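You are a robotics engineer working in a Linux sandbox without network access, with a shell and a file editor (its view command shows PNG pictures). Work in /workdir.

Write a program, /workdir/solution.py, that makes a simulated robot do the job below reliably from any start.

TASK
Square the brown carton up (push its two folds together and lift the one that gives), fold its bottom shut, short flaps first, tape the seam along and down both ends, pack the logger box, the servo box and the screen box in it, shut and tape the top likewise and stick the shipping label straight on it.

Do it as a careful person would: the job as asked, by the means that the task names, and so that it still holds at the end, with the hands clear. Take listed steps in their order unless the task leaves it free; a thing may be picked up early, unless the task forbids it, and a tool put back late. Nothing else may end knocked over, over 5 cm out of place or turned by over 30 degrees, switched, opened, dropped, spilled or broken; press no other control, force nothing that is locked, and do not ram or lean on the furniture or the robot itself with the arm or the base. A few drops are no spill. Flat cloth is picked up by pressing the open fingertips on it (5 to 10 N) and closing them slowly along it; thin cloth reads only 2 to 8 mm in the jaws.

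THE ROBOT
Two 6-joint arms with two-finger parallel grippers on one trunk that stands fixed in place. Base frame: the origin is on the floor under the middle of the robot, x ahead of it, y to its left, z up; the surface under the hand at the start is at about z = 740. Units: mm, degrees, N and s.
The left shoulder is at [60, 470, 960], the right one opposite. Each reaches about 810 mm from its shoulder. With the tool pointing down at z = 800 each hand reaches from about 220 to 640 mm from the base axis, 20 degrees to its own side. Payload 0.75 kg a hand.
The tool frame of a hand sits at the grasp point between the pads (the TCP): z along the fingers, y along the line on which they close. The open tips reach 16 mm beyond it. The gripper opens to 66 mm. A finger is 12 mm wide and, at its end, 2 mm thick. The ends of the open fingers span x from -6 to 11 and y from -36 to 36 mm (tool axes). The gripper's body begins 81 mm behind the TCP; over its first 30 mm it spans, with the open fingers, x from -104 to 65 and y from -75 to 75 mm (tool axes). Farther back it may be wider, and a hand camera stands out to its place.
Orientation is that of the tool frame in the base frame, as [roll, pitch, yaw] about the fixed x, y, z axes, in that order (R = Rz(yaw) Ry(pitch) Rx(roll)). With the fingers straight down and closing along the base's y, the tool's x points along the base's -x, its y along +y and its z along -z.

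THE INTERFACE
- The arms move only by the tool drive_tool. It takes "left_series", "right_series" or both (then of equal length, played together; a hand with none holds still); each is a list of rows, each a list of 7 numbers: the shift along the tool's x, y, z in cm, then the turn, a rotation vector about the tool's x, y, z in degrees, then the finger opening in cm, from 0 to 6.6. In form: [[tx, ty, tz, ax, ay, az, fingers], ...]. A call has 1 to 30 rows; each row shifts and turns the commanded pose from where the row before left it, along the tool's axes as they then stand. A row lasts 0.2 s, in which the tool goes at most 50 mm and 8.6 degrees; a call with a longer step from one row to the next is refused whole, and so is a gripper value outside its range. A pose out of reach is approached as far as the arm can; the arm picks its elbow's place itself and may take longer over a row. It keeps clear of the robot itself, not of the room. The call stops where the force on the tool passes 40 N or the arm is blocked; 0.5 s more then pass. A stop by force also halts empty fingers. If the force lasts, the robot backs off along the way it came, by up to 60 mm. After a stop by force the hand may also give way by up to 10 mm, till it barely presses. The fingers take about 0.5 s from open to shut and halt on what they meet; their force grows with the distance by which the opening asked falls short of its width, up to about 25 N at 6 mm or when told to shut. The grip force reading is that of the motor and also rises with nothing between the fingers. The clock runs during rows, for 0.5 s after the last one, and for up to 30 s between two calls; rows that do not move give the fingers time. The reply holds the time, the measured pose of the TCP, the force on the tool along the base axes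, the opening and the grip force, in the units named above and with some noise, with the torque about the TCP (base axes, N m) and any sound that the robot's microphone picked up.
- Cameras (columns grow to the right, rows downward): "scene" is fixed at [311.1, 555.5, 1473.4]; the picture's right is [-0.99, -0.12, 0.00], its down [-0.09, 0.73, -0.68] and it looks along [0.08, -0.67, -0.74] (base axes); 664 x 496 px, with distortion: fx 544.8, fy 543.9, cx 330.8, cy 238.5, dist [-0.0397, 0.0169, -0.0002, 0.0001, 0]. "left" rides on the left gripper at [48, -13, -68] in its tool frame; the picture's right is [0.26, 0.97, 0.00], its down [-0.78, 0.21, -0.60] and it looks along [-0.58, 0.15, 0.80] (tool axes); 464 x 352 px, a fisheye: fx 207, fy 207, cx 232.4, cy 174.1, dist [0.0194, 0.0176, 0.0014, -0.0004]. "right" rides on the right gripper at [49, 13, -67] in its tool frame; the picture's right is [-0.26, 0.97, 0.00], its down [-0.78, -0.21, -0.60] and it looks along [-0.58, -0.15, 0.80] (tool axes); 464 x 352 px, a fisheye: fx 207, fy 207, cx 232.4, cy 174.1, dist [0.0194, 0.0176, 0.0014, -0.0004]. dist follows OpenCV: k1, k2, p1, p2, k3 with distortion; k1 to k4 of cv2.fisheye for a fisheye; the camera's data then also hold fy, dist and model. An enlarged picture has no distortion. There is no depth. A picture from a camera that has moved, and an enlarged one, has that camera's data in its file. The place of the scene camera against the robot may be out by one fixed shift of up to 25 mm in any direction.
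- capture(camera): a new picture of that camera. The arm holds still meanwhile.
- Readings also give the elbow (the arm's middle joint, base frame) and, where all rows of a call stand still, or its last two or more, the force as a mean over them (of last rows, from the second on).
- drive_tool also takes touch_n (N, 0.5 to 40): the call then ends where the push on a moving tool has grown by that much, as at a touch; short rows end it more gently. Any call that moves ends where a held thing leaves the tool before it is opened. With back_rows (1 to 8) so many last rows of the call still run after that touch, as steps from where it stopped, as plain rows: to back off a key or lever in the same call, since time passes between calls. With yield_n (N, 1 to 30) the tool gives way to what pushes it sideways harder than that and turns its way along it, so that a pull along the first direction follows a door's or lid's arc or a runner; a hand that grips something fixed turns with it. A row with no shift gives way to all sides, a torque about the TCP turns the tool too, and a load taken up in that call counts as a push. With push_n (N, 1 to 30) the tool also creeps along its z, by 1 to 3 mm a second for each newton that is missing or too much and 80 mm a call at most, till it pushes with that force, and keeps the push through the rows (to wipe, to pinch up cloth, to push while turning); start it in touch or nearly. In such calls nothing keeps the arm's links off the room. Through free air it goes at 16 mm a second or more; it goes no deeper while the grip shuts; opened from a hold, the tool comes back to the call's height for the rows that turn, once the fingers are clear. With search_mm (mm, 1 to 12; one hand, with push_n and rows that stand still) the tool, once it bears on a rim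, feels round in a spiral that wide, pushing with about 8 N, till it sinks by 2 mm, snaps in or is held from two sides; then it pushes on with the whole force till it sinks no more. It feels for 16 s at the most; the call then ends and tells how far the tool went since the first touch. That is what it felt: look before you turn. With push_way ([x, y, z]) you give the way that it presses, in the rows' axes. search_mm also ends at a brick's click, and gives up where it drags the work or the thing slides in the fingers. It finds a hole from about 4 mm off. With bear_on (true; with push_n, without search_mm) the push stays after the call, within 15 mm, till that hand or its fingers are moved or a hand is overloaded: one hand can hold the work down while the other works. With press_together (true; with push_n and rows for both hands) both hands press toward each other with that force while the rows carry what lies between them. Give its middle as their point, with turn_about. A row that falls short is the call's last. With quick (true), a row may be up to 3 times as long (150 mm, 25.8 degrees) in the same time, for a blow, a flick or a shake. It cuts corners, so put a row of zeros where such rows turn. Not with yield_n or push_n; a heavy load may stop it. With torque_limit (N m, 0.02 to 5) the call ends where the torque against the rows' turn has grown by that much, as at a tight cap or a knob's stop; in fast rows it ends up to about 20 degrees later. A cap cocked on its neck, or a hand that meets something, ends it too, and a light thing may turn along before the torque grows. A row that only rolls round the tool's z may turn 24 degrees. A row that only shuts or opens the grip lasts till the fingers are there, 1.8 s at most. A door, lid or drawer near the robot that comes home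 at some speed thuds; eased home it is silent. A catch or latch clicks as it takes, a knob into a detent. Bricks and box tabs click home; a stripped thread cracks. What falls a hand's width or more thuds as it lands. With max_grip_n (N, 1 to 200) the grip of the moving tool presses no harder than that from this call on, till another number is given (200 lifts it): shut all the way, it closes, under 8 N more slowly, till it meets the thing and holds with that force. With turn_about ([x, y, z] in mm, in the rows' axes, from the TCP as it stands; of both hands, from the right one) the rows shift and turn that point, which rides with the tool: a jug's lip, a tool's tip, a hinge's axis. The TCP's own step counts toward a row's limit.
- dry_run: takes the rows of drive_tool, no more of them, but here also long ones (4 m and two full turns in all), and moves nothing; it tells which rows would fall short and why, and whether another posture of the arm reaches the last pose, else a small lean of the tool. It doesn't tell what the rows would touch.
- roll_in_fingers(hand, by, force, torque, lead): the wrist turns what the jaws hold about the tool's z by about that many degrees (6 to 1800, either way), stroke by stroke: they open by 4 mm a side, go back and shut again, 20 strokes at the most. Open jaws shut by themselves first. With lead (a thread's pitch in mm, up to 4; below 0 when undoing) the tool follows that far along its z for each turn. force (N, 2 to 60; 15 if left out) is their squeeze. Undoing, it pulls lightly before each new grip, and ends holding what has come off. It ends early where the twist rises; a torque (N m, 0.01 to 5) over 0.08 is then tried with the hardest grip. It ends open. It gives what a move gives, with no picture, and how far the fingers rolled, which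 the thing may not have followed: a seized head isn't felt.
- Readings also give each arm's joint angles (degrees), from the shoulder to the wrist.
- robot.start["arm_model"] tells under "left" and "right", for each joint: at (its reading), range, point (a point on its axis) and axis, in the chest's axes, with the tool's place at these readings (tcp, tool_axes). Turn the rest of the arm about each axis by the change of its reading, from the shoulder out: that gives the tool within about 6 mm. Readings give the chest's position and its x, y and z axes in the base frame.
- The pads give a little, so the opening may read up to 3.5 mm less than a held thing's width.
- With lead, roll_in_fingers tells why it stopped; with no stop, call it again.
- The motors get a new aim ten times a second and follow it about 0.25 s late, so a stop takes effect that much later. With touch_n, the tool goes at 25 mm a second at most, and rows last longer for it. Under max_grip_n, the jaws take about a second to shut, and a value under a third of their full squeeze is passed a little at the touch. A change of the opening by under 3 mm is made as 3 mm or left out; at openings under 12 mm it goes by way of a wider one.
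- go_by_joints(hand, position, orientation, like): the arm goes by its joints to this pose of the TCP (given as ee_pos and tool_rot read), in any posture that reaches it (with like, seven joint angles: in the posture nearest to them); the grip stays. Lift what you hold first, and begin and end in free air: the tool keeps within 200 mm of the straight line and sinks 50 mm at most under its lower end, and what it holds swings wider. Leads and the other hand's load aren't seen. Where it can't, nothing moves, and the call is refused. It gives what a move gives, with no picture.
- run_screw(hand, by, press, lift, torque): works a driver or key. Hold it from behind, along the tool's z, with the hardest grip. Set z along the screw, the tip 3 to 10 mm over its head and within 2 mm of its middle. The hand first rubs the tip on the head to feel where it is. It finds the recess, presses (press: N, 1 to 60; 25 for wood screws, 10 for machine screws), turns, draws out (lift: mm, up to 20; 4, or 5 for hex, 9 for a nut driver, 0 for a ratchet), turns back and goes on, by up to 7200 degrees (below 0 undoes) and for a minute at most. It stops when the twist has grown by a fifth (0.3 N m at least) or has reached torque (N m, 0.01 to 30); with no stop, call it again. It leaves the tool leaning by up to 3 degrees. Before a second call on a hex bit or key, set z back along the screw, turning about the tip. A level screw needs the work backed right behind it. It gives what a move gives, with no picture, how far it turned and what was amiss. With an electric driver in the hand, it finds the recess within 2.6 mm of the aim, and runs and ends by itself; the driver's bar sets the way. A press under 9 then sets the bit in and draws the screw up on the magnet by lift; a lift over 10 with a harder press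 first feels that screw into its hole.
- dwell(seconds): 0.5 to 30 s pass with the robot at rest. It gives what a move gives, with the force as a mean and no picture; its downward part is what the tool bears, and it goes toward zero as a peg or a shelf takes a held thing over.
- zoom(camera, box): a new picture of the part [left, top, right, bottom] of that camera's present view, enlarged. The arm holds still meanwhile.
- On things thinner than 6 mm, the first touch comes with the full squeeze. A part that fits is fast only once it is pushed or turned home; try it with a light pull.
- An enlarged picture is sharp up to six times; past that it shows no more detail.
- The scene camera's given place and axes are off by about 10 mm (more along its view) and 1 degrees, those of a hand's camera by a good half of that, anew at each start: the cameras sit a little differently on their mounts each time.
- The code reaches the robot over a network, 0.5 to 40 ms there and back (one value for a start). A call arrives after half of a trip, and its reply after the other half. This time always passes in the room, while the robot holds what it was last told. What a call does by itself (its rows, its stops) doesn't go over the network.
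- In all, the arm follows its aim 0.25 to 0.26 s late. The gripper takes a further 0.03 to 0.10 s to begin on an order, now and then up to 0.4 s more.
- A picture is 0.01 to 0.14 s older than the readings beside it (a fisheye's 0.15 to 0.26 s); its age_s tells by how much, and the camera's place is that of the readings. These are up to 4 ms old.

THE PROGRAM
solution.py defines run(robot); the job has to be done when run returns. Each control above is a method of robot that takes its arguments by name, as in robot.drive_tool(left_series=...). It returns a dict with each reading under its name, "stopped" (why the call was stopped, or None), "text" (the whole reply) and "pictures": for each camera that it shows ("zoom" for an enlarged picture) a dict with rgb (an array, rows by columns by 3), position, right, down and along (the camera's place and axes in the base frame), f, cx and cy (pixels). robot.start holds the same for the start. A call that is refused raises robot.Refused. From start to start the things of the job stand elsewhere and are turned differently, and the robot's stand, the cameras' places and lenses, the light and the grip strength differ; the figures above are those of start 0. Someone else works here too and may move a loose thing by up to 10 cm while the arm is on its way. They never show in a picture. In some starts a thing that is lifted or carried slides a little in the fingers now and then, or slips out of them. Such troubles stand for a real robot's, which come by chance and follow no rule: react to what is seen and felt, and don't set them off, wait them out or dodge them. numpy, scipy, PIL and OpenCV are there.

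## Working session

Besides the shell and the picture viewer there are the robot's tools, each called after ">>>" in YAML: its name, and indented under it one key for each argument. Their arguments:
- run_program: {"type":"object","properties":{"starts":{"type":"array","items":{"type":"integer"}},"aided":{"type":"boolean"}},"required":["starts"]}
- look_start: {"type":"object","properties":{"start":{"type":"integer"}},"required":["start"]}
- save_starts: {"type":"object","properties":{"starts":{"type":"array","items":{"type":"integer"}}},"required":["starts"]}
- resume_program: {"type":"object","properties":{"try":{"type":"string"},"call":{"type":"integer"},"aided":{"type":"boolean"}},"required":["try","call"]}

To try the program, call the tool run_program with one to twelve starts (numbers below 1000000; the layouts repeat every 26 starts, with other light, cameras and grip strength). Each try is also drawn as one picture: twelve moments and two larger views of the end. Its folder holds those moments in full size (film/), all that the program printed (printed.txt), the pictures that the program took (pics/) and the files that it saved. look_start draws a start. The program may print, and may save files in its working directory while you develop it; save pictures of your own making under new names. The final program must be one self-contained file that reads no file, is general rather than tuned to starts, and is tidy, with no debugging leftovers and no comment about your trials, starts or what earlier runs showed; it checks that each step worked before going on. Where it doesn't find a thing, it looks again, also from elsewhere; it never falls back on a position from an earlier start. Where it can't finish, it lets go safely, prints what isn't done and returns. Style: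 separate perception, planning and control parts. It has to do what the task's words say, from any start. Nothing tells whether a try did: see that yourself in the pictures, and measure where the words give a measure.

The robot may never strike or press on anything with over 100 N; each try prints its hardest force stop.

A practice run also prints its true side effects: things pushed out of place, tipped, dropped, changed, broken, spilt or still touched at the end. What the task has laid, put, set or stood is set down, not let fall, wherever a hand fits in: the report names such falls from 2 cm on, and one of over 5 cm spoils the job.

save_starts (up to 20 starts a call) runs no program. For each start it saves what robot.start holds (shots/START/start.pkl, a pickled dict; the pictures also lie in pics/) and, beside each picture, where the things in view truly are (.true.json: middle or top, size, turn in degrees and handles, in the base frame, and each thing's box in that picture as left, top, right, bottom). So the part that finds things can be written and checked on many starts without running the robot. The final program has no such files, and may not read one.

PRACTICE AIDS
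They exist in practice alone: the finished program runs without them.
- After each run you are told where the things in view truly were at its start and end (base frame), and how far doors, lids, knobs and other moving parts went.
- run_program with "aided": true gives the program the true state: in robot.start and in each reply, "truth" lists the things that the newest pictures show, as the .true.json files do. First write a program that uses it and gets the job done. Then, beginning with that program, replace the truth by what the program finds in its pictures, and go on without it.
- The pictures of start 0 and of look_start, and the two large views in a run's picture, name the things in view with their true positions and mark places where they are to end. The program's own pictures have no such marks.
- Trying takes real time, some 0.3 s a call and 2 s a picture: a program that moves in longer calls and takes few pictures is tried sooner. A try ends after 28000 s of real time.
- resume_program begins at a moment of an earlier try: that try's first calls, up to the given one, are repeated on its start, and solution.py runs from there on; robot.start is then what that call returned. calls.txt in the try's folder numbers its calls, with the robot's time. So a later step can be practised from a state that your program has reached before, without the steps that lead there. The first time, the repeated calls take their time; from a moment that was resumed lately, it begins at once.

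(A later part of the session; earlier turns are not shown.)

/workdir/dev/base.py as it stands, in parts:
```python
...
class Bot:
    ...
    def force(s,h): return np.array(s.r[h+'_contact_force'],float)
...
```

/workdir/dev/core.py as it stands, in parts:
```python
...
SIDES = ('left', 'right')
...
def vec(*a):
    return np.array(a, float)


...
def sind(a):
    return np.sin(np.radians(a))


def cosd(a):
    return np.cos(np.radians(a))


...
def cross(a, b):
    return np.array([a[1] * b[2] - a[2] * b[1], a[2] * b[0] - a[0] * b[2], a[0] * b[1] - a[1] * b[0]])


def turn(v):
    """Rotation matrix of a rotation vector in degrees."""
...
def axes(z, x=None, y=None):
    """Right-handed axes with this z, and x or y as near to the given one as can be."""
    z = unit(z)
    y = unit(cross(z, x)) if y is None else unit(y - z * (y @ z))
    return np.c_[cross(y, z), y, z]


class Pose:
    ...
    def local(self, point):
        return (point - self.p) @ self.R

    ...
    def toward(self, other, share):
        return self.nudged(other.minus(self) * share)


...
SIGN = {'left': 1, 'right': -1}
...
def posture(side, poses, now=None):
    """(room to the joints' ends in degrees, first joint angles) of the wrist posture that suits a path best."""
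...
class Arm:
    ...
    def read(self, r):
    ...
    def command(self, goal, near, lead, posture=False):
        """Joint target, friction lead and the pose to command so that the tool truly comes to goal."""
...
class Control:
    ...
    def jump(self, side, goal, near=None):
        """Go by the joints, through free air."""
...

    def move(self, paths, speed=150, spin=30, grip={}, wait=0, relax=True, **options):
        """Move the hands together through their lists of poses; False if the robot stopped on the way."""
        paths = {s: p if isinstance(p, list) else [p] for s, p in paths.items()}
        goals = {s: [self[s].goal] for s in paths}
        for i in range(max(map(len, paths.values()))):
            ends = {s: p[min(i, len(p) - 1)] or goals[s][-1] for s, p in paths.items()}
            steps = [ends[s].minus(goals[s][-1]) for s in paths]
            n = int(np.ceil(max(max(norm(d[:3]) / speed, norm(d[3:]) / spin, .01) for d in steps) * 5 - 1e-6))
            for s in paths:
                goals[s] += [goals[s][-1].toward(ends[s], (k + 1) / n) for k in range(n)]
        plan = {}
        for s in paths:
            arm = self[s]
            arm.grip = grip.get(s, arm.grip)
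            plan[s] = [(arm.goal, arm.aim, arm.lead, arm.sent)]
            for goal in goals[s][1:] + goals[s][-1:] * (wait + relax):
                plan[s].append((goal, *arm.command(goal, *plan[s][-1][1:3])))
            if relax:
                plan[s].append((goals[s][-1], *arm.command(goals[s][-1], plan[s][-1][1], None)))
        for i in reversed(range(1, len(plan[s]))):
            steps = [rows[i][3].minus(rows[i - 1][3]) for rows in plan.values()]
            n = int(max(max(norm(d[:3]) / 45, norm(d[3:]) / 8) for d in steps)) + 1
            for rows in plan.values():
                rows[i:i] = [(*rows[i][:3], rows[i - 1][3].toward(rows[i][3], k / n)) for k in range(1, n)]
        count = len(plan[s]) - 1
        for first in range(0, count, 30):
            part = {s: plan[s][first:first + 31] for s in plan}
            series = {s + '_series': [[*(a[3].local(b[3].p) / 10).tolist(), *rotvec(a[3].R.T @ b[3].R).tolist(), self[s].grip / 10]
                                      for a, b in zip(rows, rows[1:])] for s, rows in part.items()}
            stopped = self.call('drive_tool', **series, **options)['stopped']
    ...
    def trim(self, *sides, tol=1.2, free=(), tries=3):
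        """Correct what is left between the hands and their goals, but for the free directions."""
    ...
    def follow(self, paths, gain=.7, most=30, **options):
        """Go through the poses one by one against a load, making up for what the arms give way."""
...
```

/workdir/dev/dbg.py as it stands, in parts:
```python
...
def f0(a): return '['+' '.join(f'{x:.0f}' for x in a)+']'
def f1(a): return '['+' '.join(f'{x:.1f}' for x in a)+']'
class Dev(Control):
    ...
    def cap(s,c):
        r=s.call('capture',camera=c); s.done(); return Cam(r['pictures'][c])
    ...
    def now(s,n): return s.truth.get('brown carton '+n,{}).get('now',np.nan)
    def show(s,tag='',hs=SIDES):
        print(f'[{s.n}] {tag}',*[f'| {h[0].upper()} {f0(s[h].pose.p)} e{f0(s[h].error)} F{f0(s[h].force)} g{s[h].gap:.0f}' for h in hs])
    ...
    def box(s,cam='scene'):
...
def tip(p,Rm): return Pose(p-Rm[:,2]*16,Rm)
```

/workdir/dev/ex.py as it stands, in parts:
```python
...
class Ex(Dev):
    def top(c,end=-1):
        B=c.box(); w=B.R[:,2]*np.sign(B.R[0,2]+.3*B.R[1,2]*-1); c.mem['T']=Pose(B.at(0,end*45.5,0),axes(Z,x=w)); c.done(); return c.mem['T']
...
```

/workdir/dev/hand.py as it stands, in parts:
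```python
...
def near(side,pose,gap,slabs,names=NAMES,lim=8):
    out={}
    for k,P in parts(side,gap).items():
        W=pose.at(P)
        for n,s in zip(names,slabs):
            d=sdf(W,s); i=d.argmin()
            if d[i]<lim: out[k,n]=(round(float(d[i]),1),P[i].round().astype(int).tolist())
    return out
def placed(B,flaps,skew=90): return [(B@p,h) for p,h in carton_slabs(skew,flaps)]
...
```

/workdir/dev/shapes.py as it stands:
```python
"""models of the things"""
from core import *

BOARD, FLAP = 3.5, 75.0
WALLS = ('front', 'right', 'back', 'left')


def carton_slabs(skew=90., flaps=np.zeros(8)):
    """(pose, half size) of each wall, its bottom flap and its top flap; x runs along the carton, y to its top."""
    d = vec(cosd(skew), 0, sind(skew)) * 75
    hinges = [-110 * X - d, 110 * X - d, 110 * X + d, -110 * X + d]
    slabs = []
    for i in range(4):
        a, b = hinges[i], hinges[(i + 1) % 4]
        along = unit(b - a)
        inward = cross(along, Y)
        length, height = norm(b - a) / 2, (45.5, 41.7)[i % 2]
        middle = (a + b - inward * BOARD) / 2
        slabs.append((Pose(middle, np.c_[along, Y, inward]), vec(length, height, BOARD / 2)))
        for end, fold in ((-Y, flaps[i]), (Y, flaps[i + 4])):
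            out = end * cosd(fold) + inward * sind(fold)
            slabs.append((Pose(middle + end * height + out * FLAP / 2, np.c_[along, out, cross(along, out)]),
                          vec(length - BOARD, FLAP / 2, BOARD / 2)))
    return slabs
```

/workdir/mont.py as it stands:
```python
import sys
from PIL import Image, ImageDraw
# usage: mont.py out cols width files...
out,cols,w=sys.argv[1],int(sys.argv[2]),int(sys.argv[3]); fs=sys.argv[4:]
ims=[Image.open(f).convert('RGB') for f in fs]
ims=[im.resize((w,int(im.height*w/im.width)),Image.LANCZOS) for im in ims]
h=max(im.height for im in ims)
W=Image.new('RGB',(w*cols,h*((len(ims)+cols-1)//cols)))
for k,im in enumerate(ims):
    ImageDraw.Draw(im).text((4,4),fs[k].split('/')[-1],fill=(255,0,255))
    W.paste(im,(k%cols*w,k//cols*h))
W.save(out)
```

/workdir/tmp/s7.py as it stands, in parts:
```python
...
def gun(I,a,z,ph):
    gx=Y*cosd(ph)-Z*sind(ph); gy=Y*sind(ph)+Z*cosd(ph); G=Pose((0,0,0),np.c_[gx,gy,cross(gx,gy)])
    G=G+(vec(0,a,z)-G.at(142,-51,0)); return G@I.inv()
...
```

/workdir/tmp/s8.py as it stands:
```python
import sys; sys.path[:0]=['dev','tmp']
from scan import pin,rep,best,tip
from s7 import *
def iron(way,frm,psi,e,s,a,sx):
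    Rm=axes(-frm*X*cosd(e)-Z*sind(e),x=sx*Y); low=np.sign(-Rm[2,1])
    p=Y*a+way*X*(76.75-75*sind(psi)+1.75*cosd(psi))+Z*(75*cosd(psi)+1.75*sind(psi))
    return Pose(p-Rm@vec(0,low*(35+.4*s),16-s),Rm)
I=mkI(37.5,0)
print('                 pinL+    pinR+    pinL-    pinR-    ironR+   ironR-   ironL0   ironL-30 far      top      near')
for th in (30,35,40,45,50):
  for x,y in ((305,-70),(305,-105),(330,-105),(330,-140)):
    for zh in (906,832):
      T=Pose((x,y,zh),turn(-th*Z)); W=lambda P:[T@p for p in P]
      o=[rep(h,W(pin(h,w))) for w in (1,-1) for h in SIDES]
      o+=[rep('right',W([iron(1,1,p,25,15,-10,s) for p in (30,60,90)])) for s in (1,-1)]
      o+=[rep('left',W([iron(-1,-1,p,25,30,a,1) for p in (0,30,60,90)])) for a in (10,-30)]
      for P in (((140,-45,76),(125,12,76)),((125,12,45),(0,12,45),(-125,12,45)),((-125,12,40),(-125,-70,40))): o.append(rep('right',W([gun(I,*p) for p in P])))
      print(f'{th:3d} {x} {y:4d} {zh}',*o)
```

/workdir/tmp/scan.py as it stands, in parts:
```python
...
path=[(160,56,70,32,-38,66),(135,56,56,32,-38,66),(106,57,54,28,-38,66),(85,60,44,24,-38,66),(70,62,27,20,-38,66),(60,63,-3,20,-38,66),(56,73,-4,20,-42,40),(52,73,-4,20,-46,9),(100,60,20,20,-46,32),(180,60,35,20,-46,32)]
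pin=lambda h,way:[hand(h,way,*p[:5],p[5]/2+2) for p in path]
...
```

View /workdir/tmp/m.png

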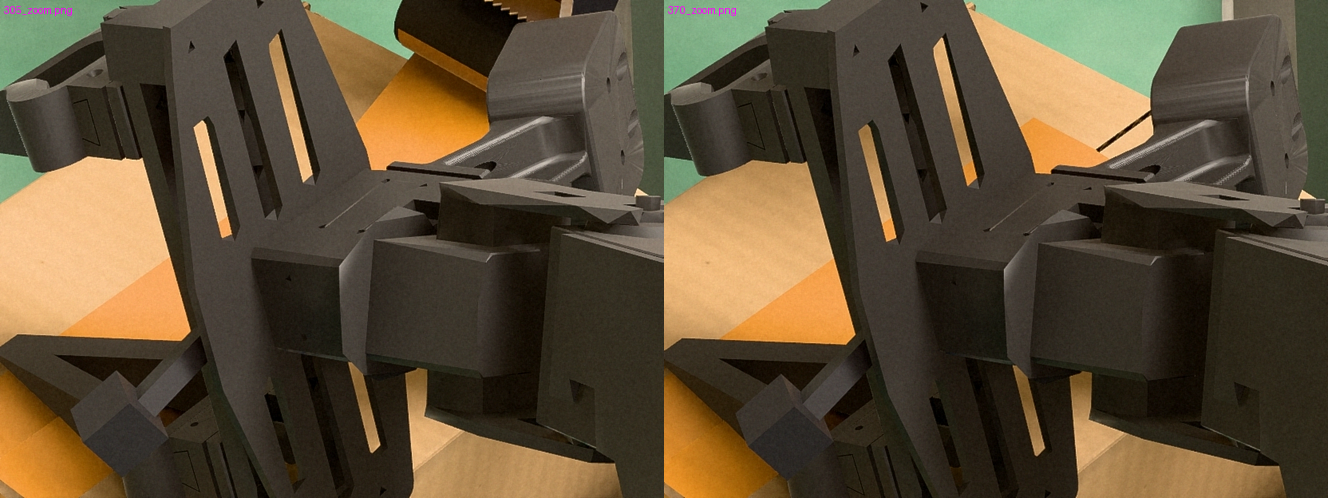

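```bash
cd /workdir
cat > tmp/s9.py <<'E'
import sys; sys.path[:0]=['dev','tmp']
from s8f import *
def m(h,P): return posture(h,P)[0]
for zh in (906,832):
  res=[]
  for th in (38,42,46,50,54):
    for x in (315,330,345,360):
      for y in (-80,-100,-120,-140,-160):
        T=Pose((x,y,zh),turn(-th*Z)); W=lambda P:[T@p for p in P]
        o=[m(h,W(pin(h,1))) for h in SIDES]+[m('right',W([iron(1,1,p,25,15,-10,-1) for p in (30,60,90)])),m('left',W([iron(-1,-1,p,25,30,-20,1) for p in (0,30,60,90)]))]
        o+=[m('right',W([gun(I,*p) for p in P])) for P in (((135,-48,81),(125,-48,81),(125,0,78)),((-125,12,42),(-125,-50,42),(-140,-50,42)))]
        res.append((min(o),th,x,y,np.round(o).astype(int).tolist(),round(x-113.5*sind(th)-78.5*cosd(th))))
  for r in sorted(res,reverse=True)[:8]: print(zh,r[1:])
E
sed -n '1,8p' tmp/s8.py > tmp/s8f.py; python tmp/s9.py
```

```text
906 (42, 315, -120, [19, 31, 27, 28, 18, 21], 181)
906 (38, 315, -140, [16, 29, 23, 22, 21, 16], 183)
906 (42, 315, -140, [13, 31, 26, 24, 25, 19], 181)
906 (46, 315, -100, [21, 32, 32, 33, 11, 18], 179)
906 (46, 315, -120, [6, 32, 31, 29, 24, 18], 179)
906 (50, 315, -80, [18, 36, 37, 37, 3, 17], 178)
906 (54, 360, -80, [-360, 34, 37, 35, -360, 20], 222)
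906 (54, 360, -100, [-360, 34, 35, 32, -360, 19], 222)
832 (38, 315, -120, [18, 23, 30, 19, 18, 18], 183)
832 (38, 330, -120, [15, 24, 28, 18, 13, 21], 198)
832 (42, 315, -120, [16, 24, 33, 20, 21, 13], 181)
832 (42, 315, -100, [20, 28, 31, 23, 17, 13], 181)
832 (38, 315, -140, [13, 20, 29, 15, 23, 19], 183)
832 (42, 330, -120, [13, 25, 31, 19, 17, 16], 196)
832 (38, 315, -100, [22, 26, 30, 22, 13, 18], 183)
832 (46, 330, -100, [15, 30, 31, 24, 16, 12], 194)
```

```bash
cd /workdir && python - <<'E'
import re
s=open('dev/core.py').read()
old=s[s.index("            plan[s] = [(arm.goal, arm.aim, arm.lead, arm.sent)]"):s.index("        for i in reversed(range(1, len(plan[s]))):")]
new='''            plan[s] = [(arm.goal, arm.aim, arm.lead, arm.sent)]
            before, (after, point) = arm.push[0], push.get(s, arm.push)
            for k, goal in enumerate(goals[s][1:] + goals[s][-1:] * (wait + relax)):
                arm.push = (before + (after - before) * min(1, (k + 1) / (len(goals[s]) - 1)), point)
                plan[s].append((goal, *arm.command(goal, *plan[s][-1][1:3])))
            if relax:
                plan[s].append((goals[s][-1], *arm.command(goals[s][-1], plan[s][-1][1], None)))
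'''
s=s.replace(old,new).replace("grip={}, wait=0, relax=True","grip={}, push={}, wait=0, relax=True")
open('dev/core.py','w').write(s)
E
cat >> dev/ex.py <<'E'
    def go(c,p,**k):
        while not c.move(p,**k) and 'left the tool' in c.reply['stopped']: p={h:(q[-1] if isinstance(q,list) else q) for h,q in p.items()}
    def carry(c,T,end,h='right'):
        opts=[]
        for side in (1,-1):
            for sx in (1,-1):
                g=tip(vec(side*76.75,0,40),axes(-Z,x=sx*Y)); P=[(T.toward(end,k/4))@g for k in range(5)]
                opts.append((*posture(h,[P[0]+Z*80]+P),g,side,sx))
        m,q,g,*o=max(opts,key=lambda o:o[0]); print('carry',m,q,o)
        c.jump(h,T@g+Z*110,q); c.move({h:T@g+Z*50},grip={h:36}); c.trim(h); c.move({h:T@g},speed=80); c.trim(h)
        c.move({h:None},grip={h:1},wait=5); c.show('pinched',[h]); print(c[h].gap,c[h].squeeze)
        c[h].load=(.09,g.local(vec(0,0,-45)))
        c.move({h:[T@g+Z*15]+[(T.toward(end,k/4))@g+Z*15 for k in range(1,5)]},speed=80); c.trim(h); c.box()
        c[h].load=(0,Z); c.move({h:end@g},speed=40); c.move({h:None},grip={h:30},wait=3); c.move({h:end@g+Z*100},speed=100)
E
cat > solution.py <<'E'
import sys; sys.path.insert(0,'/workdir/dev')
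from ex import *
def run(robot):
    c=Ex(robot,0); L,R=c['left'],c['right']
    c.move({h:c[h].goal+Z*140+SIGN[h]*Y*30 for h in SIDES},grip=dict(left=66,right=66))
    T=c.top(); c.carry(T,Pose((318,-120,T.p[2]),turn(-42*Z))); T=c.top(); u=-T.R[:,1]
    def hand(h,way,a,b,z,g,be,off=0):
        b,be,off=b*way,be*way,off*way
        n=SIGN[h]*Y; up=Z*cosd(be)+X*sind(be)
        return T@tip(vec(b,SIGN[h]*a,z)+off*cross(Y,up),axes(-up*cosd(g)-n*sind(g),x=-n))
    def pin(h,a,b,z,g,be,gap): return hand(h,1,a,b,z,g,be,gap/2+2)
    path=[(135,56,56,32,-38,66),(116,56,55,30,-38,66),(106,57,54,28,-38,66),(95,58,49,26,-38,66),(85,60,44,24,-38,66),(77,61,35,22,-38,66),(70,62,27,20,-38,66),(66,62,18,20,-38,66),(63,62,8,20,-38,66),(60,63,-3,20,-38,66),
      (58,67,-4,20,-40,60),(57,71,-4,20,-41,50),(56,73,-4,20,-42,40),(55,73,-4,20,-43,29),(54,73,-4,20,-44,19),(52,73,-4,20,-46,9)]
    c.move({h:None for h in SIDES},grip=dict(left=66,right=66))
    for h in ('right','left'):
        m,q=posture(h,[pin(h,*p) for p in path]); print(h,m,q); c.jump(h,pin(h,160,56,110,32,-38,66),q)
    c.move({h:[pin(h,160,56,70,32,-38,66),pin(h,*path[0])] for h in SIDES}); c.trim(*SIDES); c.cap('scene')
    nw=lambda:f"{c.now('left bottom flap')}/{c.now('right bottom flap')} "+c.nw()
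    for k,p in enumerate(path[1:]):
        ok=c.follow({h:[pin(h,*p)] for h in SIDES},speed=60,grip={h:p[5] for h in SIDES})
        if not ok and 'left the tool' in c.reply['stopped']: ok=c.follow({h:[pin(h,*p)] for h in SIDES},speed=60,grip={h:p[5] for h in SIDES})
        if k>3: print(p[1:3],nw(),f0(L.force),f0(R.force),f0(L.fix[:3]),f0(R.fix[:3]),f1([L.gap,R.gap,L.squeeze]))
        if not ok or max(L.force[2],R.force[2])>28: return
    c.box()
E
```

```text
(no output)
```

>>> resume_program:
  try: "036_start0"
  call: 86
  aided: true

```text
start 0: the program ran to its end; ended at 149 s after 35 calls; force stops 5, the hardest at 40 N; side effects: parcel right bottom is still touched; parcel left bottom is still touched; parcel front bottom is still touched; picture: runs/068_start0/film.png
truly, at the start (base frame, mm): brown carton middle [324.0, -44.0, 742.0], turned -94.0 degrees; logger box middle [542.0, 143.0, 760.0], turned -27.0 degrees; brown carton inside top [284.0, -41.0, 818.0], turned -94.0 degrees; servo box middle [605.0, -196.0, 757.0], turned 141.0 degrees; screen box middle [520.0, -31.0, 755.0], turned 75.0 degrees; shipping label middle [539.0, -321.0, 815.0], turned -87.0 degrees; brown carton back top flap middle [396.0, -200.0, 751.0], turned to 0.0 degrees (shut 90.0, open 0.0); brown carton back wall middle [312.0, -194.0, 751.0], turned to 178.0 degrees (shut 90.0, open 0.0); brown carton back bottom flap middle [229.0, -187.0, 751.0], turned to 0.0 degrees (shut 90.0, open 0.0); brown carton front top flap middle [407.0, -51.0, 742.0], turned to 0.0 degrees (shut 90.0, open 0.0); label feeder middle [565.0, -320.0, 777.0], turned -87.0 degrees; brown carton left top flap middle [406.0, -15.0, 748.0], turned to 0.0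 degrees (shut 90.0, open 0.0); brown carton left wall middle [327.0, -9.0, 748.0], turned to 2.0 degrees (shut 90.0, open 0.0); brown carton front bottom flap middle [240.0, -38.0, 742.0], turned to 0.0 degrees (shut 90.0, open 0.0); brown carton left bottom flap middle [247.0, -3.0, 748.0], turned to 0.0 degrees (shut 90.0, open 0.0); red tape gun middle [458.0, -501.0, 769.0], turned 3.0 degrees
truly, at the end (base frame, mm): brown carton middle [313.0, -91.0, 861.0], turned -78.0 degrees; logger box middle [542.0, 143.0, 760.0], turned -27.0 degrees; brown carton inside top [388.0, -75.0, 901.0], turned -78.0 degrees; servo box middle [605.0, -196.0, 757.0], turned 141.0 degrees; screen box middle [520.0, -31.0, 755.0], turned 75.0 degrees; shipping label middle [539.0, -321.0, 815.0], turned -87.0 degrees; brown carton right bottom flap middle [377.0, -262.0, 941.0], turned to 0.8 degrees (shut 90.0, open 0.0); brown carton back bottom flap middle [398.0, -216.0, 945.0], turned to -1.3 degrees (shut 90.0, open 0.0); brown carton front bottom flap middle [312.0, -92.0, 945.0], turned to -0.9 degrees (shut 90.0, open 0.0); brown carton left bottom flap middle [332.0, -46.0, 941.0], turned to 2.1 degrees (shut 90.0, open 0.0); brown carton right wall middle [377.0, -263.0, 861.0], turned to 20.5 degrees (shut 90.0, open 0.0); brown carton back wall middle [398.0, -217.0, 861.0], turned to 159.5 degrees (shut 90.0, open 0.0); brown carton left wall middle [334.0, -45.0, 861.0], turned to 20.5 degrees (shut 90.0, open 0.0); brown carton right top flap middle [377.0, -263.0, 781.0], turned to -0.4 degrees (shut 90.0, open 0.0); brown carton back top flap middle [398.0, -217.0, 778.0], turned to 0.5 degrees (shut 90.0, open 0.0); brown carton left top flap middle [334.0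, -45.0, 781.0], turned to -0.0 degrees (shut 90.0, open 0.0)
truly, parts that move: brown carton back top flap turns from 90 (shut) to 0 (open) degrees: 0 at the start, -0.2 to 3.7 on the way, 0.5 at the end; brown carton back wall turns from 90 (shut) to 0 (open) degrees: 178 at the start, 45 to 178 on the way, 159.5 at the end; brown carton back bottom flap turns from 90 (shut) to 0 (open) degrees: 0 at the start, -5.9 to 0 on the way, -1.3 at the end; brown carton front top flap turns from 90 (shut) to 0 (open) degrees: 0 at the start, 0 to 0.6 on the way, 0.5 at the end; brown carton left top flap turns from 90 (shut) to 0 (open) degrees: 0 at the start, 0 to 0 on the way, -0 at the end; brown carton left wall turns from 90 (shut) to 0 (open) degrees: 2 at the start, 2 to 135 on the way, 20.5 at the end; brown carton front bottom flap turns from 90 (shut) to 0 (open) degrees: 0 at the start, -9.6 to 0.4 on the way, -0.9 at the end; brown carton left bottom flap turns from 90 (shut) to 0 (open) degrees: 0 at the start, 0 to 18.6 on the way, 2.1 at the end
resumed; match 0.41 call 92
     box [326 -3 861] u[0.02, -1.0, 0.0] v[0.0, -0.0, -1.0] th90 bot(f,r,b,l) 0 -0 0 0 top - -0 0 0 res 0.7
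carry 23.968766453809394 [ 67.9  31.8  46.8   0.  101.4 -23.1] [-1, -1]
[102] pinched | R [250 -2 963] e[0 2 0 0 -0 -0] F[-2 -6 0] g2
2.5 25.2
     box [316 -118 874] u[-0.66, -0.75, 0.0] v[-0.04, 0.03, -1.0] th89 bot(f,r,b,l) -2 -0 0 0 top 0 - 1 0 res 1.3
     box [315 -118 861] u[-0.65, -0.76, -0.0] v[0.0, -0.0, -1.0] th88 bot(f,r,b,l) -0 -0 0 0 top 0 -0 - 0 res 0.7
right 35.66360993774264 [ 68.9 -25.6 140.9 124.9 -54.7  38. ]
left 20.99627485483959 [43.8 43.1 48.8 37.6 55.2 69. ]
(61, 35) 10.1/1.1 long -8.1/-1.4 sw -0.1 26.6 [390 -235 861] y-91.0 [-10 20 2] [-7 -11 -1] [-20 -10 -7] [0 2 1] [65.1 65.8 0.1]
(62, 27) 4.8/-1.0 long -3.1/-1.3 sw -0.2 26.4 [400 -215 863] y-79.0 [2 -1 4] [-3 -8 1] [-12 -6 -1] [-2 4 -0] [65.5 66.0 0.0]
(62, 18) 3.4/-0.5 long -2.0/-1.3 sw -0.1 23.5 [398 -217 861] y-78.0 [-12 20 -2] [-4 -12 14] [-6 -3 2] [-5 6 -6] [65.5 66.1 0.1]
(62, 8) 2.1/0.8 long -0.9/-1.3 sw 0.5 20.5 [398 -217 861] y-78.0 [2 -3 5] [-2 -9 31] [-4 -2 2] [-12 7 -17] [65.5 66.1 0.1]
```

```bash
cd /workdir && tail -36 runs/068_start0/calls.txt | tr '\n' ';'; python mont.py tmp/m.png 3 600 $(ls runs/068_start0/pics/*scene.png | tail -3) $(ls runs/068_start0/film/* | tail -4 | head -3); ls runs/068_start0/film
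```

```text
86 100.3 s capture;87 102.3 s drive_tool;88 102.3 s capture;89 106.7 s go_by_joints;90 108.0 s drive_tool;91 109.1 s drive_tool;92 110.8 s drive_tool;93 112.0 s drive_tool;94 113.1 s drive_tool;95 114.2 s drive_tool;96 116.6 s drive_tool;97 119.4 s drive_tool;98 120.5 s drive_tool;99 121.6 s drive_tool;100 122.7 s drive_tool;101 122.7 s capture;102 124.0 s drive_tool;103 125.9 s drive_tool;104 127.8 s drive_tool;105 127.8 s capture;106 129.6 s drive_tool;107 133.4 s go_by_joints;108 137.0 s go_by_joints;109 138.8 s drive_tool;110 139.9 s drive_tool;111 141.1 s drive_tool;112 142.2 s drive_tool;113 142.2 s capture;114 143.1 s drive_tool;115 143.9 s drive_tool;116 144.8 s drive_tool;117 145.9 s drive_tool;118 146.9 s drive_tool;119 147.6 s drive_tool;120 148.3 s drive_tool;121 149.0 s drive_tool;00_0s.png
01_12s.png
02_28s.png
03_39s.png
04_51s.png
05_69s.png
06_82s.png
07_100s.png
08_108s.png
09_120s.png
10_137s.png
11_149s.png
```

View /workdir/tmp/m.png

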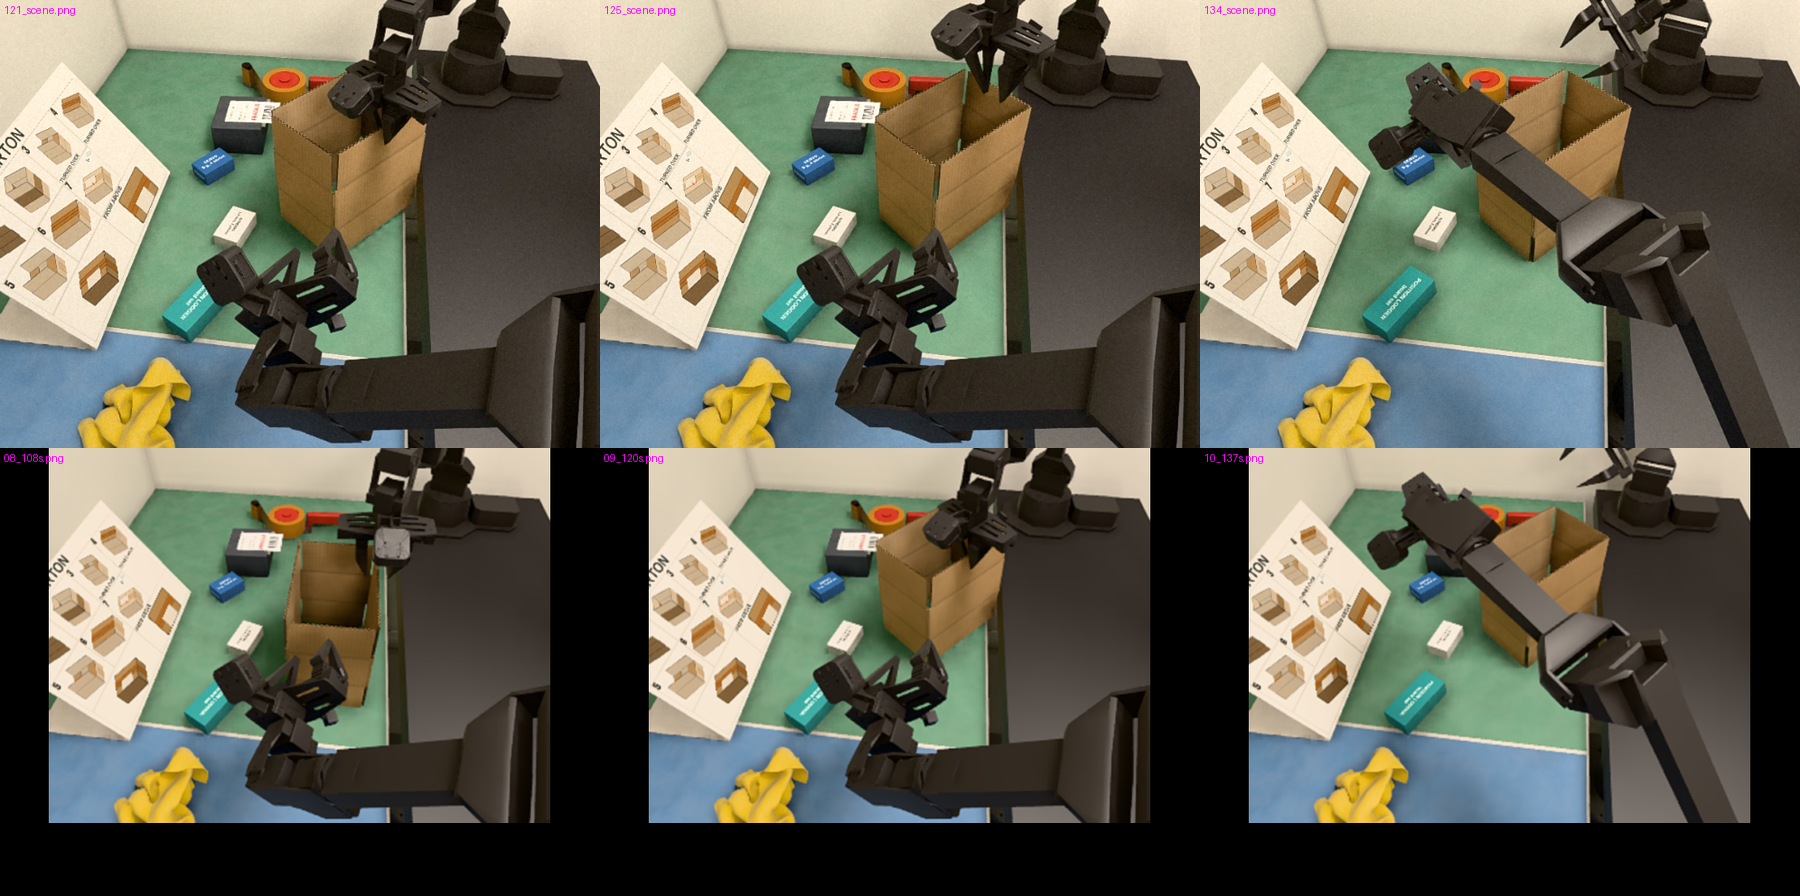

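```bash
cd /workdir && cat >> dev/ex.py <<'E'
def hand(T,h,way,a,b,z,g,be,off=0):
    b,be,off=b*way,be*way,off*way
    n=SIGN[h]*Y; up=Z*cosd(be)+X*sind(be)
    return T@tip(vec(b,SIGN[h]*a,z)+off*cross(Y,up),axes(-up*cosd(g)-n*sind(g),x=-n))
PATH=[(135,56,56,32,-38,66),(116,56,55,30,-38,66),(106,57,54,28,-38,66),(95,58,49,26,-38,66),(85,60,44,24,-38,66),(77,61,35,22,-38,66),(70,62,27,20,-38,66),(66,62,18,20,-38,66),(63,62,8,20,-38,66),(60,63,-3,20,-38,66),
      (58,67,-4,20,-40,60),(57,71,-4,20,-41,50),(56,73,-4,20,-42,40),(55,73,-4,20,-43,29),(54,73,-4,20,-44,19),(52,73,-4,20,-46,9)]
E
cat > solution.py <<'E'
import sys; sys.path.insert(0,'/workdir/dev')
from ex import *
import hand as H
def run(robot):
    c=Ex(robot,0); L,R=c['left'],c['right']; T=c.mem['T']
    def pin(h,a,b,z,g,be,gap): return hand(T,h,1,a,b,z,g,be,gap/2+2)
    nw=lambda:f"{c.now('left bottom flap')}/{c.now('right bottom flap')} "+c.nw()
    B=c.box(); c.show()
    for k,p in enumerate(PATH[1:4]):
        for h in SIDES: print(h,H.near(h,pin(h,*p),66,H.placed(B,np.zeros(8)),lim=4))
        ok=c.follow({h:[pin(h,*p)] for h in SIDES},speed=60,grip={h:p[5] for h in SIDES})
        print(p[:3],nw(),f0(L.force),f0(R.force),f0(L.error),f0(R.error)); c.cap('scene'); c.cap('left'); c.cap('right')
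E
```

```text
(no output)
```

>>> resume_program:
  try: "068_start0"
  call: 113
  aided: true

```text
start 0: the program ran to its end; ended at 145 s after 13 calls; force stops 0; side effects: parcel left bottom is still touched; parcel right bottom is still touched; picture: runs/069_start0/film.png
truly, at the start (base frame, mm): brown carton middle [324.0, -44.0, 742.0], turned -94.0 degrees; logger box middle [542.0, 143.0, 760.0], turned -27.0 degrees; brown carton inside top [284.0, -41.0, 818.0], turned -94.0 degrees; servo box middle [605.0, -196.0, 757.0], turned 141.0 degrees; screen box middle [520.0, -31.0, 755.0], turned 75.0 degrees; shipping label middle [539.0, -321.0, 815.0], turned -87.0 degrees; brown carton back top flap middle [396.0, -200.0, 751.0], turned to 0.0 degrees (shut 90.0, open 0.0); brown carton back wall middle [312.0, -194.0, 751.0], turned to 178.0 degrees (shut 90.0, open 0.0); brown carton back bottom flap middle [229.0, -187.0, 751.0], turned to 0.0 degrees (shut 90.0, open 0.0); brown carton front top flap middle [407.0, -51.0, 742.0], turned to 0.0 degrees (shut 90.0, open 0.0); label feeder middle [565.0, -320.0, 777.0], turned -87.0 degrees; brown carton left top flap middle [406.0, -15.0, 748.0], turned to 0.0 degrees (shut 90.0, open 0.0); brown carton left wall middle [327.0, -9.0, 748.0], turned to 2.0 degrees (shut 90.0, open 0.0); brown carton front bottom flap middle [240.0, -38.0, 742.0], turned to 0.0 degrees (shut 90.0, open 0.0); brown carton left bottom flap middle [247.0, -3.0, 748.0], turned to 0.0 degrees (shut 90.0, open 0.0); red tape gun middle [458.0, -501.0, 769.0], turned 3.0 degrees
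truly, at the end (base frame, mm): brown carton middle [262.0, -69.0, 861.0], turned -129.0 degrees; logger box middle [542.0, 143.0, 760.0], turned -27.0 degrees; brown carton inside top [321.0, -117.0, 901.0], turned -129.0 degrees; servo box middle [605.0, -196.0, 757.0], turned 141.0 degrees; screen box middle [520.0, -31.0, 755.0], turned 75.0 degrees; shipping label middle [539.0, -321.0, 815.0], turned -87.0 degrees; brown carton right bottom flap middle [260.0, -193.0, 938.0], turned to 22.6 degrees (shut 90.0, open 0.0); brown carton left bottom flap middle [385.0, -37.0, 940.0], turned to 13.6 degrees (shut 90.0, open 0.0); brown carton back bottom flap middle [381.0, -166.0, 945.0], turned to 0.0 degrees (shut 90.0, open 0.0); brown carton right wall middle [251.0, -205.0, 861.0], turned to 89.4 degrees (shut 90.0, open 0.0); brown carton left wall middle [391.0, -30.0, 861.0], turned to 89.4 degrees (shut 90.0, open 0.0); brown carton back wall middle [381.0, -166.0, 861.0], turned to 90.6 degrees (shut 90.0, open 0.0); brown carton front bottom flap middle [262.0, -69.0, 945.0], turned to 0.0 degrees (shut 90.0, open 0.0); brown carton right top flap middle [251.0, -205.0, 782.0], turned to -0.0 degrees (shut 90.0, open 0.0); brown carton left top flap middle [391.0, -30.0, 782.0], turned to 0.0 degrees (shut 90.0, open 0.0); brown carton back top flap middle [380.0, -165.0, 778.0], turned to 1.5 degrees (shut 90.0, open 0.0)
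truly, parts that move: brown carton back top flap turns from 90 (shut) to 0 (open) degrees: 0 at the start, 0 to 1.6 on the way, 1.5 at the end; brown carton back wall turns from 90 (shut) to 0 (open) degrees: 178 at the start, 90.2 to 178 on the way, 90.6 at the end; brown carton back bottom flap turns from 90 (shut) to 0 (open) degrees: 0 at the start, 0 to 0 on the way, 0 at the end; brown carton front top flap turns from 90 (shut) to 0 (open) degrees: 0 at the start, 0 to 0.6 on the way, 0.5 at the end; brown carton left top flap turns from 90 (shut) to 0 (open) degrees: 0 at the start, 0 to 0 on the way, 0 at the end; brown carton left wall turns from 90 (shut) to 0 (open) degrees: 2 at the start, 2 to 89.8 on the way, 89.4 at the end; brown carton front bottom flap turns from 90 (shut) to 0 (open) degrees: 0 at the start, -1.9 to 0.5 on the way, 0 at the end; brown carton left bottom flap turns from 90 (shut) to 0 (open) degrees: 0 at the start, 0 to 13.6 on the way, 13.6 at the end
resumed; match 1.04 call 119
     box [315 -118 861] u[-0.66, -0.75, -0.0] v[0.0, 0.0, -1.0] th90 bot(f,r,b,l) 0 -0 0 0 top 0 -0 2 0 res 0.7
[120]  | L [466 -57 996] e[0 1 1 0 0 0] F[4 -3 0] g66 | R [278 -275 994] e[-1 -0 -1 -0 0 0] F[-1 2 -0] g66
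left {('fp', 'left.bot'): (-1.7, [11, 35, 7])}
right {('fm', 'right.bot'): (-1.7, [4, -33, 15])}
(116, 56, 55) 3.3/3.6 long 0.0/0.0 sw 1.5 89.5 [376 -168 861] y-130.0 [5 -4 -4] [-4 -9 -3] [2 2 5 -0 -0 0] [-0 -2 -1 -1 0 1]
left {('fp', 'left.bot'): (-1.7, [2, 34, 2])}
right {('fm', 'right.bot'): (-1.7, [1, -34, -1])}
(106, 57, 54) 8.4/10.6 long 0.0/0.0 sw 1.5 89.4 [381 -166 861] y-129.0 [6 -1 4] [-6 -10 -3] [11 6 4 -1 -1 1] [-0 -1 -1 -1 0 0]
left {('fp', 'left.bot'): (-1.7, [-6, 35, -8])}
right {('fm', 'right.bot'): (-1.7, [-7, -35, -11])}
(95, 58, 49) 13.6/22.6 long 0.0/0.0 sw 1.5 89.4 [381 -166 861] y-129.0 [1 6 3] [-6 -10 -2] [16 11 -2 -0 -1 2] [-0 -0 0 -1 0 0]
```

```bash
cd /workdir && python mont.py tmp/m.png 3 600 $(ls runs/069_start0/pics/*.png | tail -3) && cat > solution.py <<'E'
import sys; sys.path.insert(0,'/workdir/dev')
from ex import *
import hand as H
def run(robot):
    c=Ex(robot,0); L,R=c['left'],c['right']; T=c.mem['T']
    def pin(h,a,b,z,g,be,gap): return hand(T,h,1,a,b,z,g,be,gap/2+2)
    nw=lambda:f"{c.now('left bottom flap')}/{c.now('right bottom flap')} "+c.nw()
    c.cap('scene')
    for k,p in enumerate(PATH[4:7]):
        ok=c.follow({h:[pin(h,*p)] for h in SIDES},speed=60,grip={h:p[5] for h in SIDES})
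        print(p[:3],nw(),f0(L.force),f0(R.force),f0(L.error),f0(R.error)); c.cap('scene')
E
```

```text
(no output)
```

View /workdir/tmp/m.png

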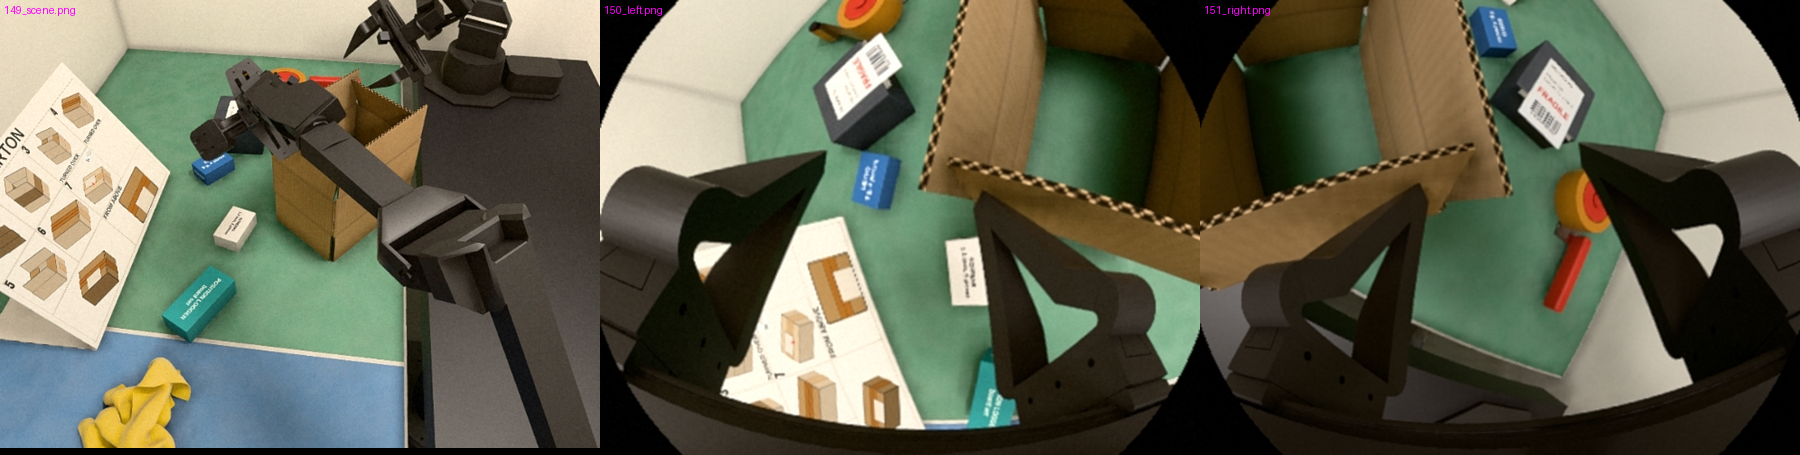

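>>> resume_program:
  try: "069_start0"
  call: 126
  aided: true

```text
start 0: the program ran to its end; ended at 147 s after 7 calls; force stops 0; side effects: parcel left bottom is still touched; parcel right bottom is still touched; picture: runs/070_start0/film.png
truly, at the start (base frame, mm): brown carton middle [324.0, -44.0, 742.0], turned -94.0 degrees; logger box middle [542.0, 143.0, 760.0], turned -27.0 degrees; brown carton inside top [284.0, -41.0, 818.0], turned -94.0 degrees; servo box middle [605.0, -196.0, 757.0], turned 141.0 degrees; screen box middle [520.0, -31.0, 755.0], turned 75.0 degrees; shipping label middle [539.0, -321.0, 815.0], turned -87.0 degrees; brown carton back top flap middle [396.0, -200.0, 751.0], turned to 0.0 degrees (shut 90.0, open 0.0); brown carton back wall middle [312.0, -194.0, 751.0], turned to 178.0 degrees (shut 90.0, open 0.0); brown carton back bottom flap middle [229.0, -187.0, 751.0], turned to 0.0 degrees (shut 90.0, open 0.0); brown carton front top flap middle [407.0, -51.0, 742.0], turned to 0.0 degrees (shut 90.0, open 0.0); label feeder middle [565.0, -320.0, 777.0], turned -87.0 degrees; brown carton left top flap middle [406.0, -15.0, 748.0], turned to 0.0 degrees (shut 90.0, open 0.0); brown carton left wall middle [327.0, -9.0, 748.0], turned to 2.0 degrees (shut 90.0, open 0.0); brown carton front bottom flap middle [240.0, -38.0, 742.0], turned to 0.0 degrees (shut 90.0, open 0.0); brown carton left bottom flap middle [247.0, -3.0, 748.0], turned to 0.0 degrees (shut 90.0, open 0.0); red tape gun middle [458.0, -501.0, 769.0], turned 3.0 degrees
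truly, at the end (base frame, mm): brown carton middle [263.0, -67.0, 864.0], turned -127.0 degrees; logger box middle [542.0, 143.0, 760.0], turned -27.0 degrees; brown carton inside top [324.0, -114.0, 903.0], turned -127.0 degrees; servo box middle [605.0, -196.0, 757.0], turned 141.0 degrees; screen box middle [520.0, -31.0, 755.0], turned 75.0 degrees; shipping label middle [539.0, -321.0, 815.0], turned -87.0 degrees; brown carton back bottom flap middle [381.0, -168.0, 946.0], turned to -0.6 degrees (shut 90.0, open 0.0); brown carton right bottom flap middle [275.0, -182.0, 925.0], turned to 58.1 degrees (shut 90.0, open 0.0); brown carton left bottom flap middle [367.0, -54.0, 922.0], turned to 63.3 degrees (shut 90.0, open 0.0); brown carton back wall middle [380.0, -166.0, 862.0], turned to 93.2 degrees (shut 90.0, open 0.0); brown carton right wall middle [254.0, -206.0, 862.0], turned to 86.8 degrees (shut 90.0, open 0.0); brown carton left wall middle [389.0, -28.0, 864.0], turned to 86.8 degrees (shut 90.0, open 0.0); brown carton front bottom flap middle [263.0, -67.0, 948.0], turned to -0.9 degrees (shut 90.0, open 0.0); brown carton back top flap middle [378.0, -165.0, 778.0], turned to 1.8 degrees (shut 90.0, open 0.0); brown carton right top flap middle [253.0, -204.0, 783.0], turned to -0.0 degrees (shut 90.0, open 0.0); brown carton left top flap middle [389.0, -27.0, 784.0], turned to 0.0 degrees (shut 90.0, open 0.0)
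truly, parts that move: brown carton back top flap turns from 90 (shut) to 0 (open) degrees: 0 at the start, 0 to 1.8 on the way, 1.8 at the end; brown carton back wall turns from 90 (shut) to 0 (open) degrees: 178 at the start, 90.4 to 178 on the way, 93.2 at the end; brown carton back bottom flap turns from 90 (shut) to 0 (open) degrees: 0 at the start, -0.6 to 0 on the way, -0.6 at the end; brown carton front top flap turns from 90 (shut) to 0 (open) degrees: 0 at the start, 0 to 0 on the way, 0 at the end; brown carton left top flap turns from 90 (shut) to 0 (open) degrees: 0 at the start, 0 to 0 on the way, 0 at the end; brown carton left wall turns from 90 (shut) to 0 (open) degrees: 2 at the start, 2 to 89.6 on the way, 86.8 at the end; brown carton front bottom flap turns from 90 (shut) to 0 (open) degrees: 0 at the start, -0.9 to 0 on the way, -0.9 at the end; brown carton left bottom flap turns from 90 (shut) to 0 (open) degrees: 0 at the start, 0 to 63.3 on the way, 63.3 at the end
resumed; match 0.17 call 132
(85, 60, 44) 37.7/33.5 long 0.0/0.0 sw 1.5 86.2 [380 -166 862] y-128.0 [-9 20 -2] [-7 -10 0] [7 5 -5 0 -1 2] [-1 0 1 -1 0 0]
(77, 61, 35) 47.4/48.6 long -0.4/-0.5 sw 1.5 86.2 [381 -168 863] y-129.0 [-7 22 -2] [-7 -10 0] [7 4 1 0 -1 2] [0 2 1 -0 0 0]
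(70, 62, 27) 63.3/58.1 long -0.9/-0.6 sw 1.8 86.8 [380 -166 862] y-127.0 [-8 19 -1] [-5 -8 1] [-3 -3 1 -0 -1 2] [-0 1 1 -1 -0 1]
```

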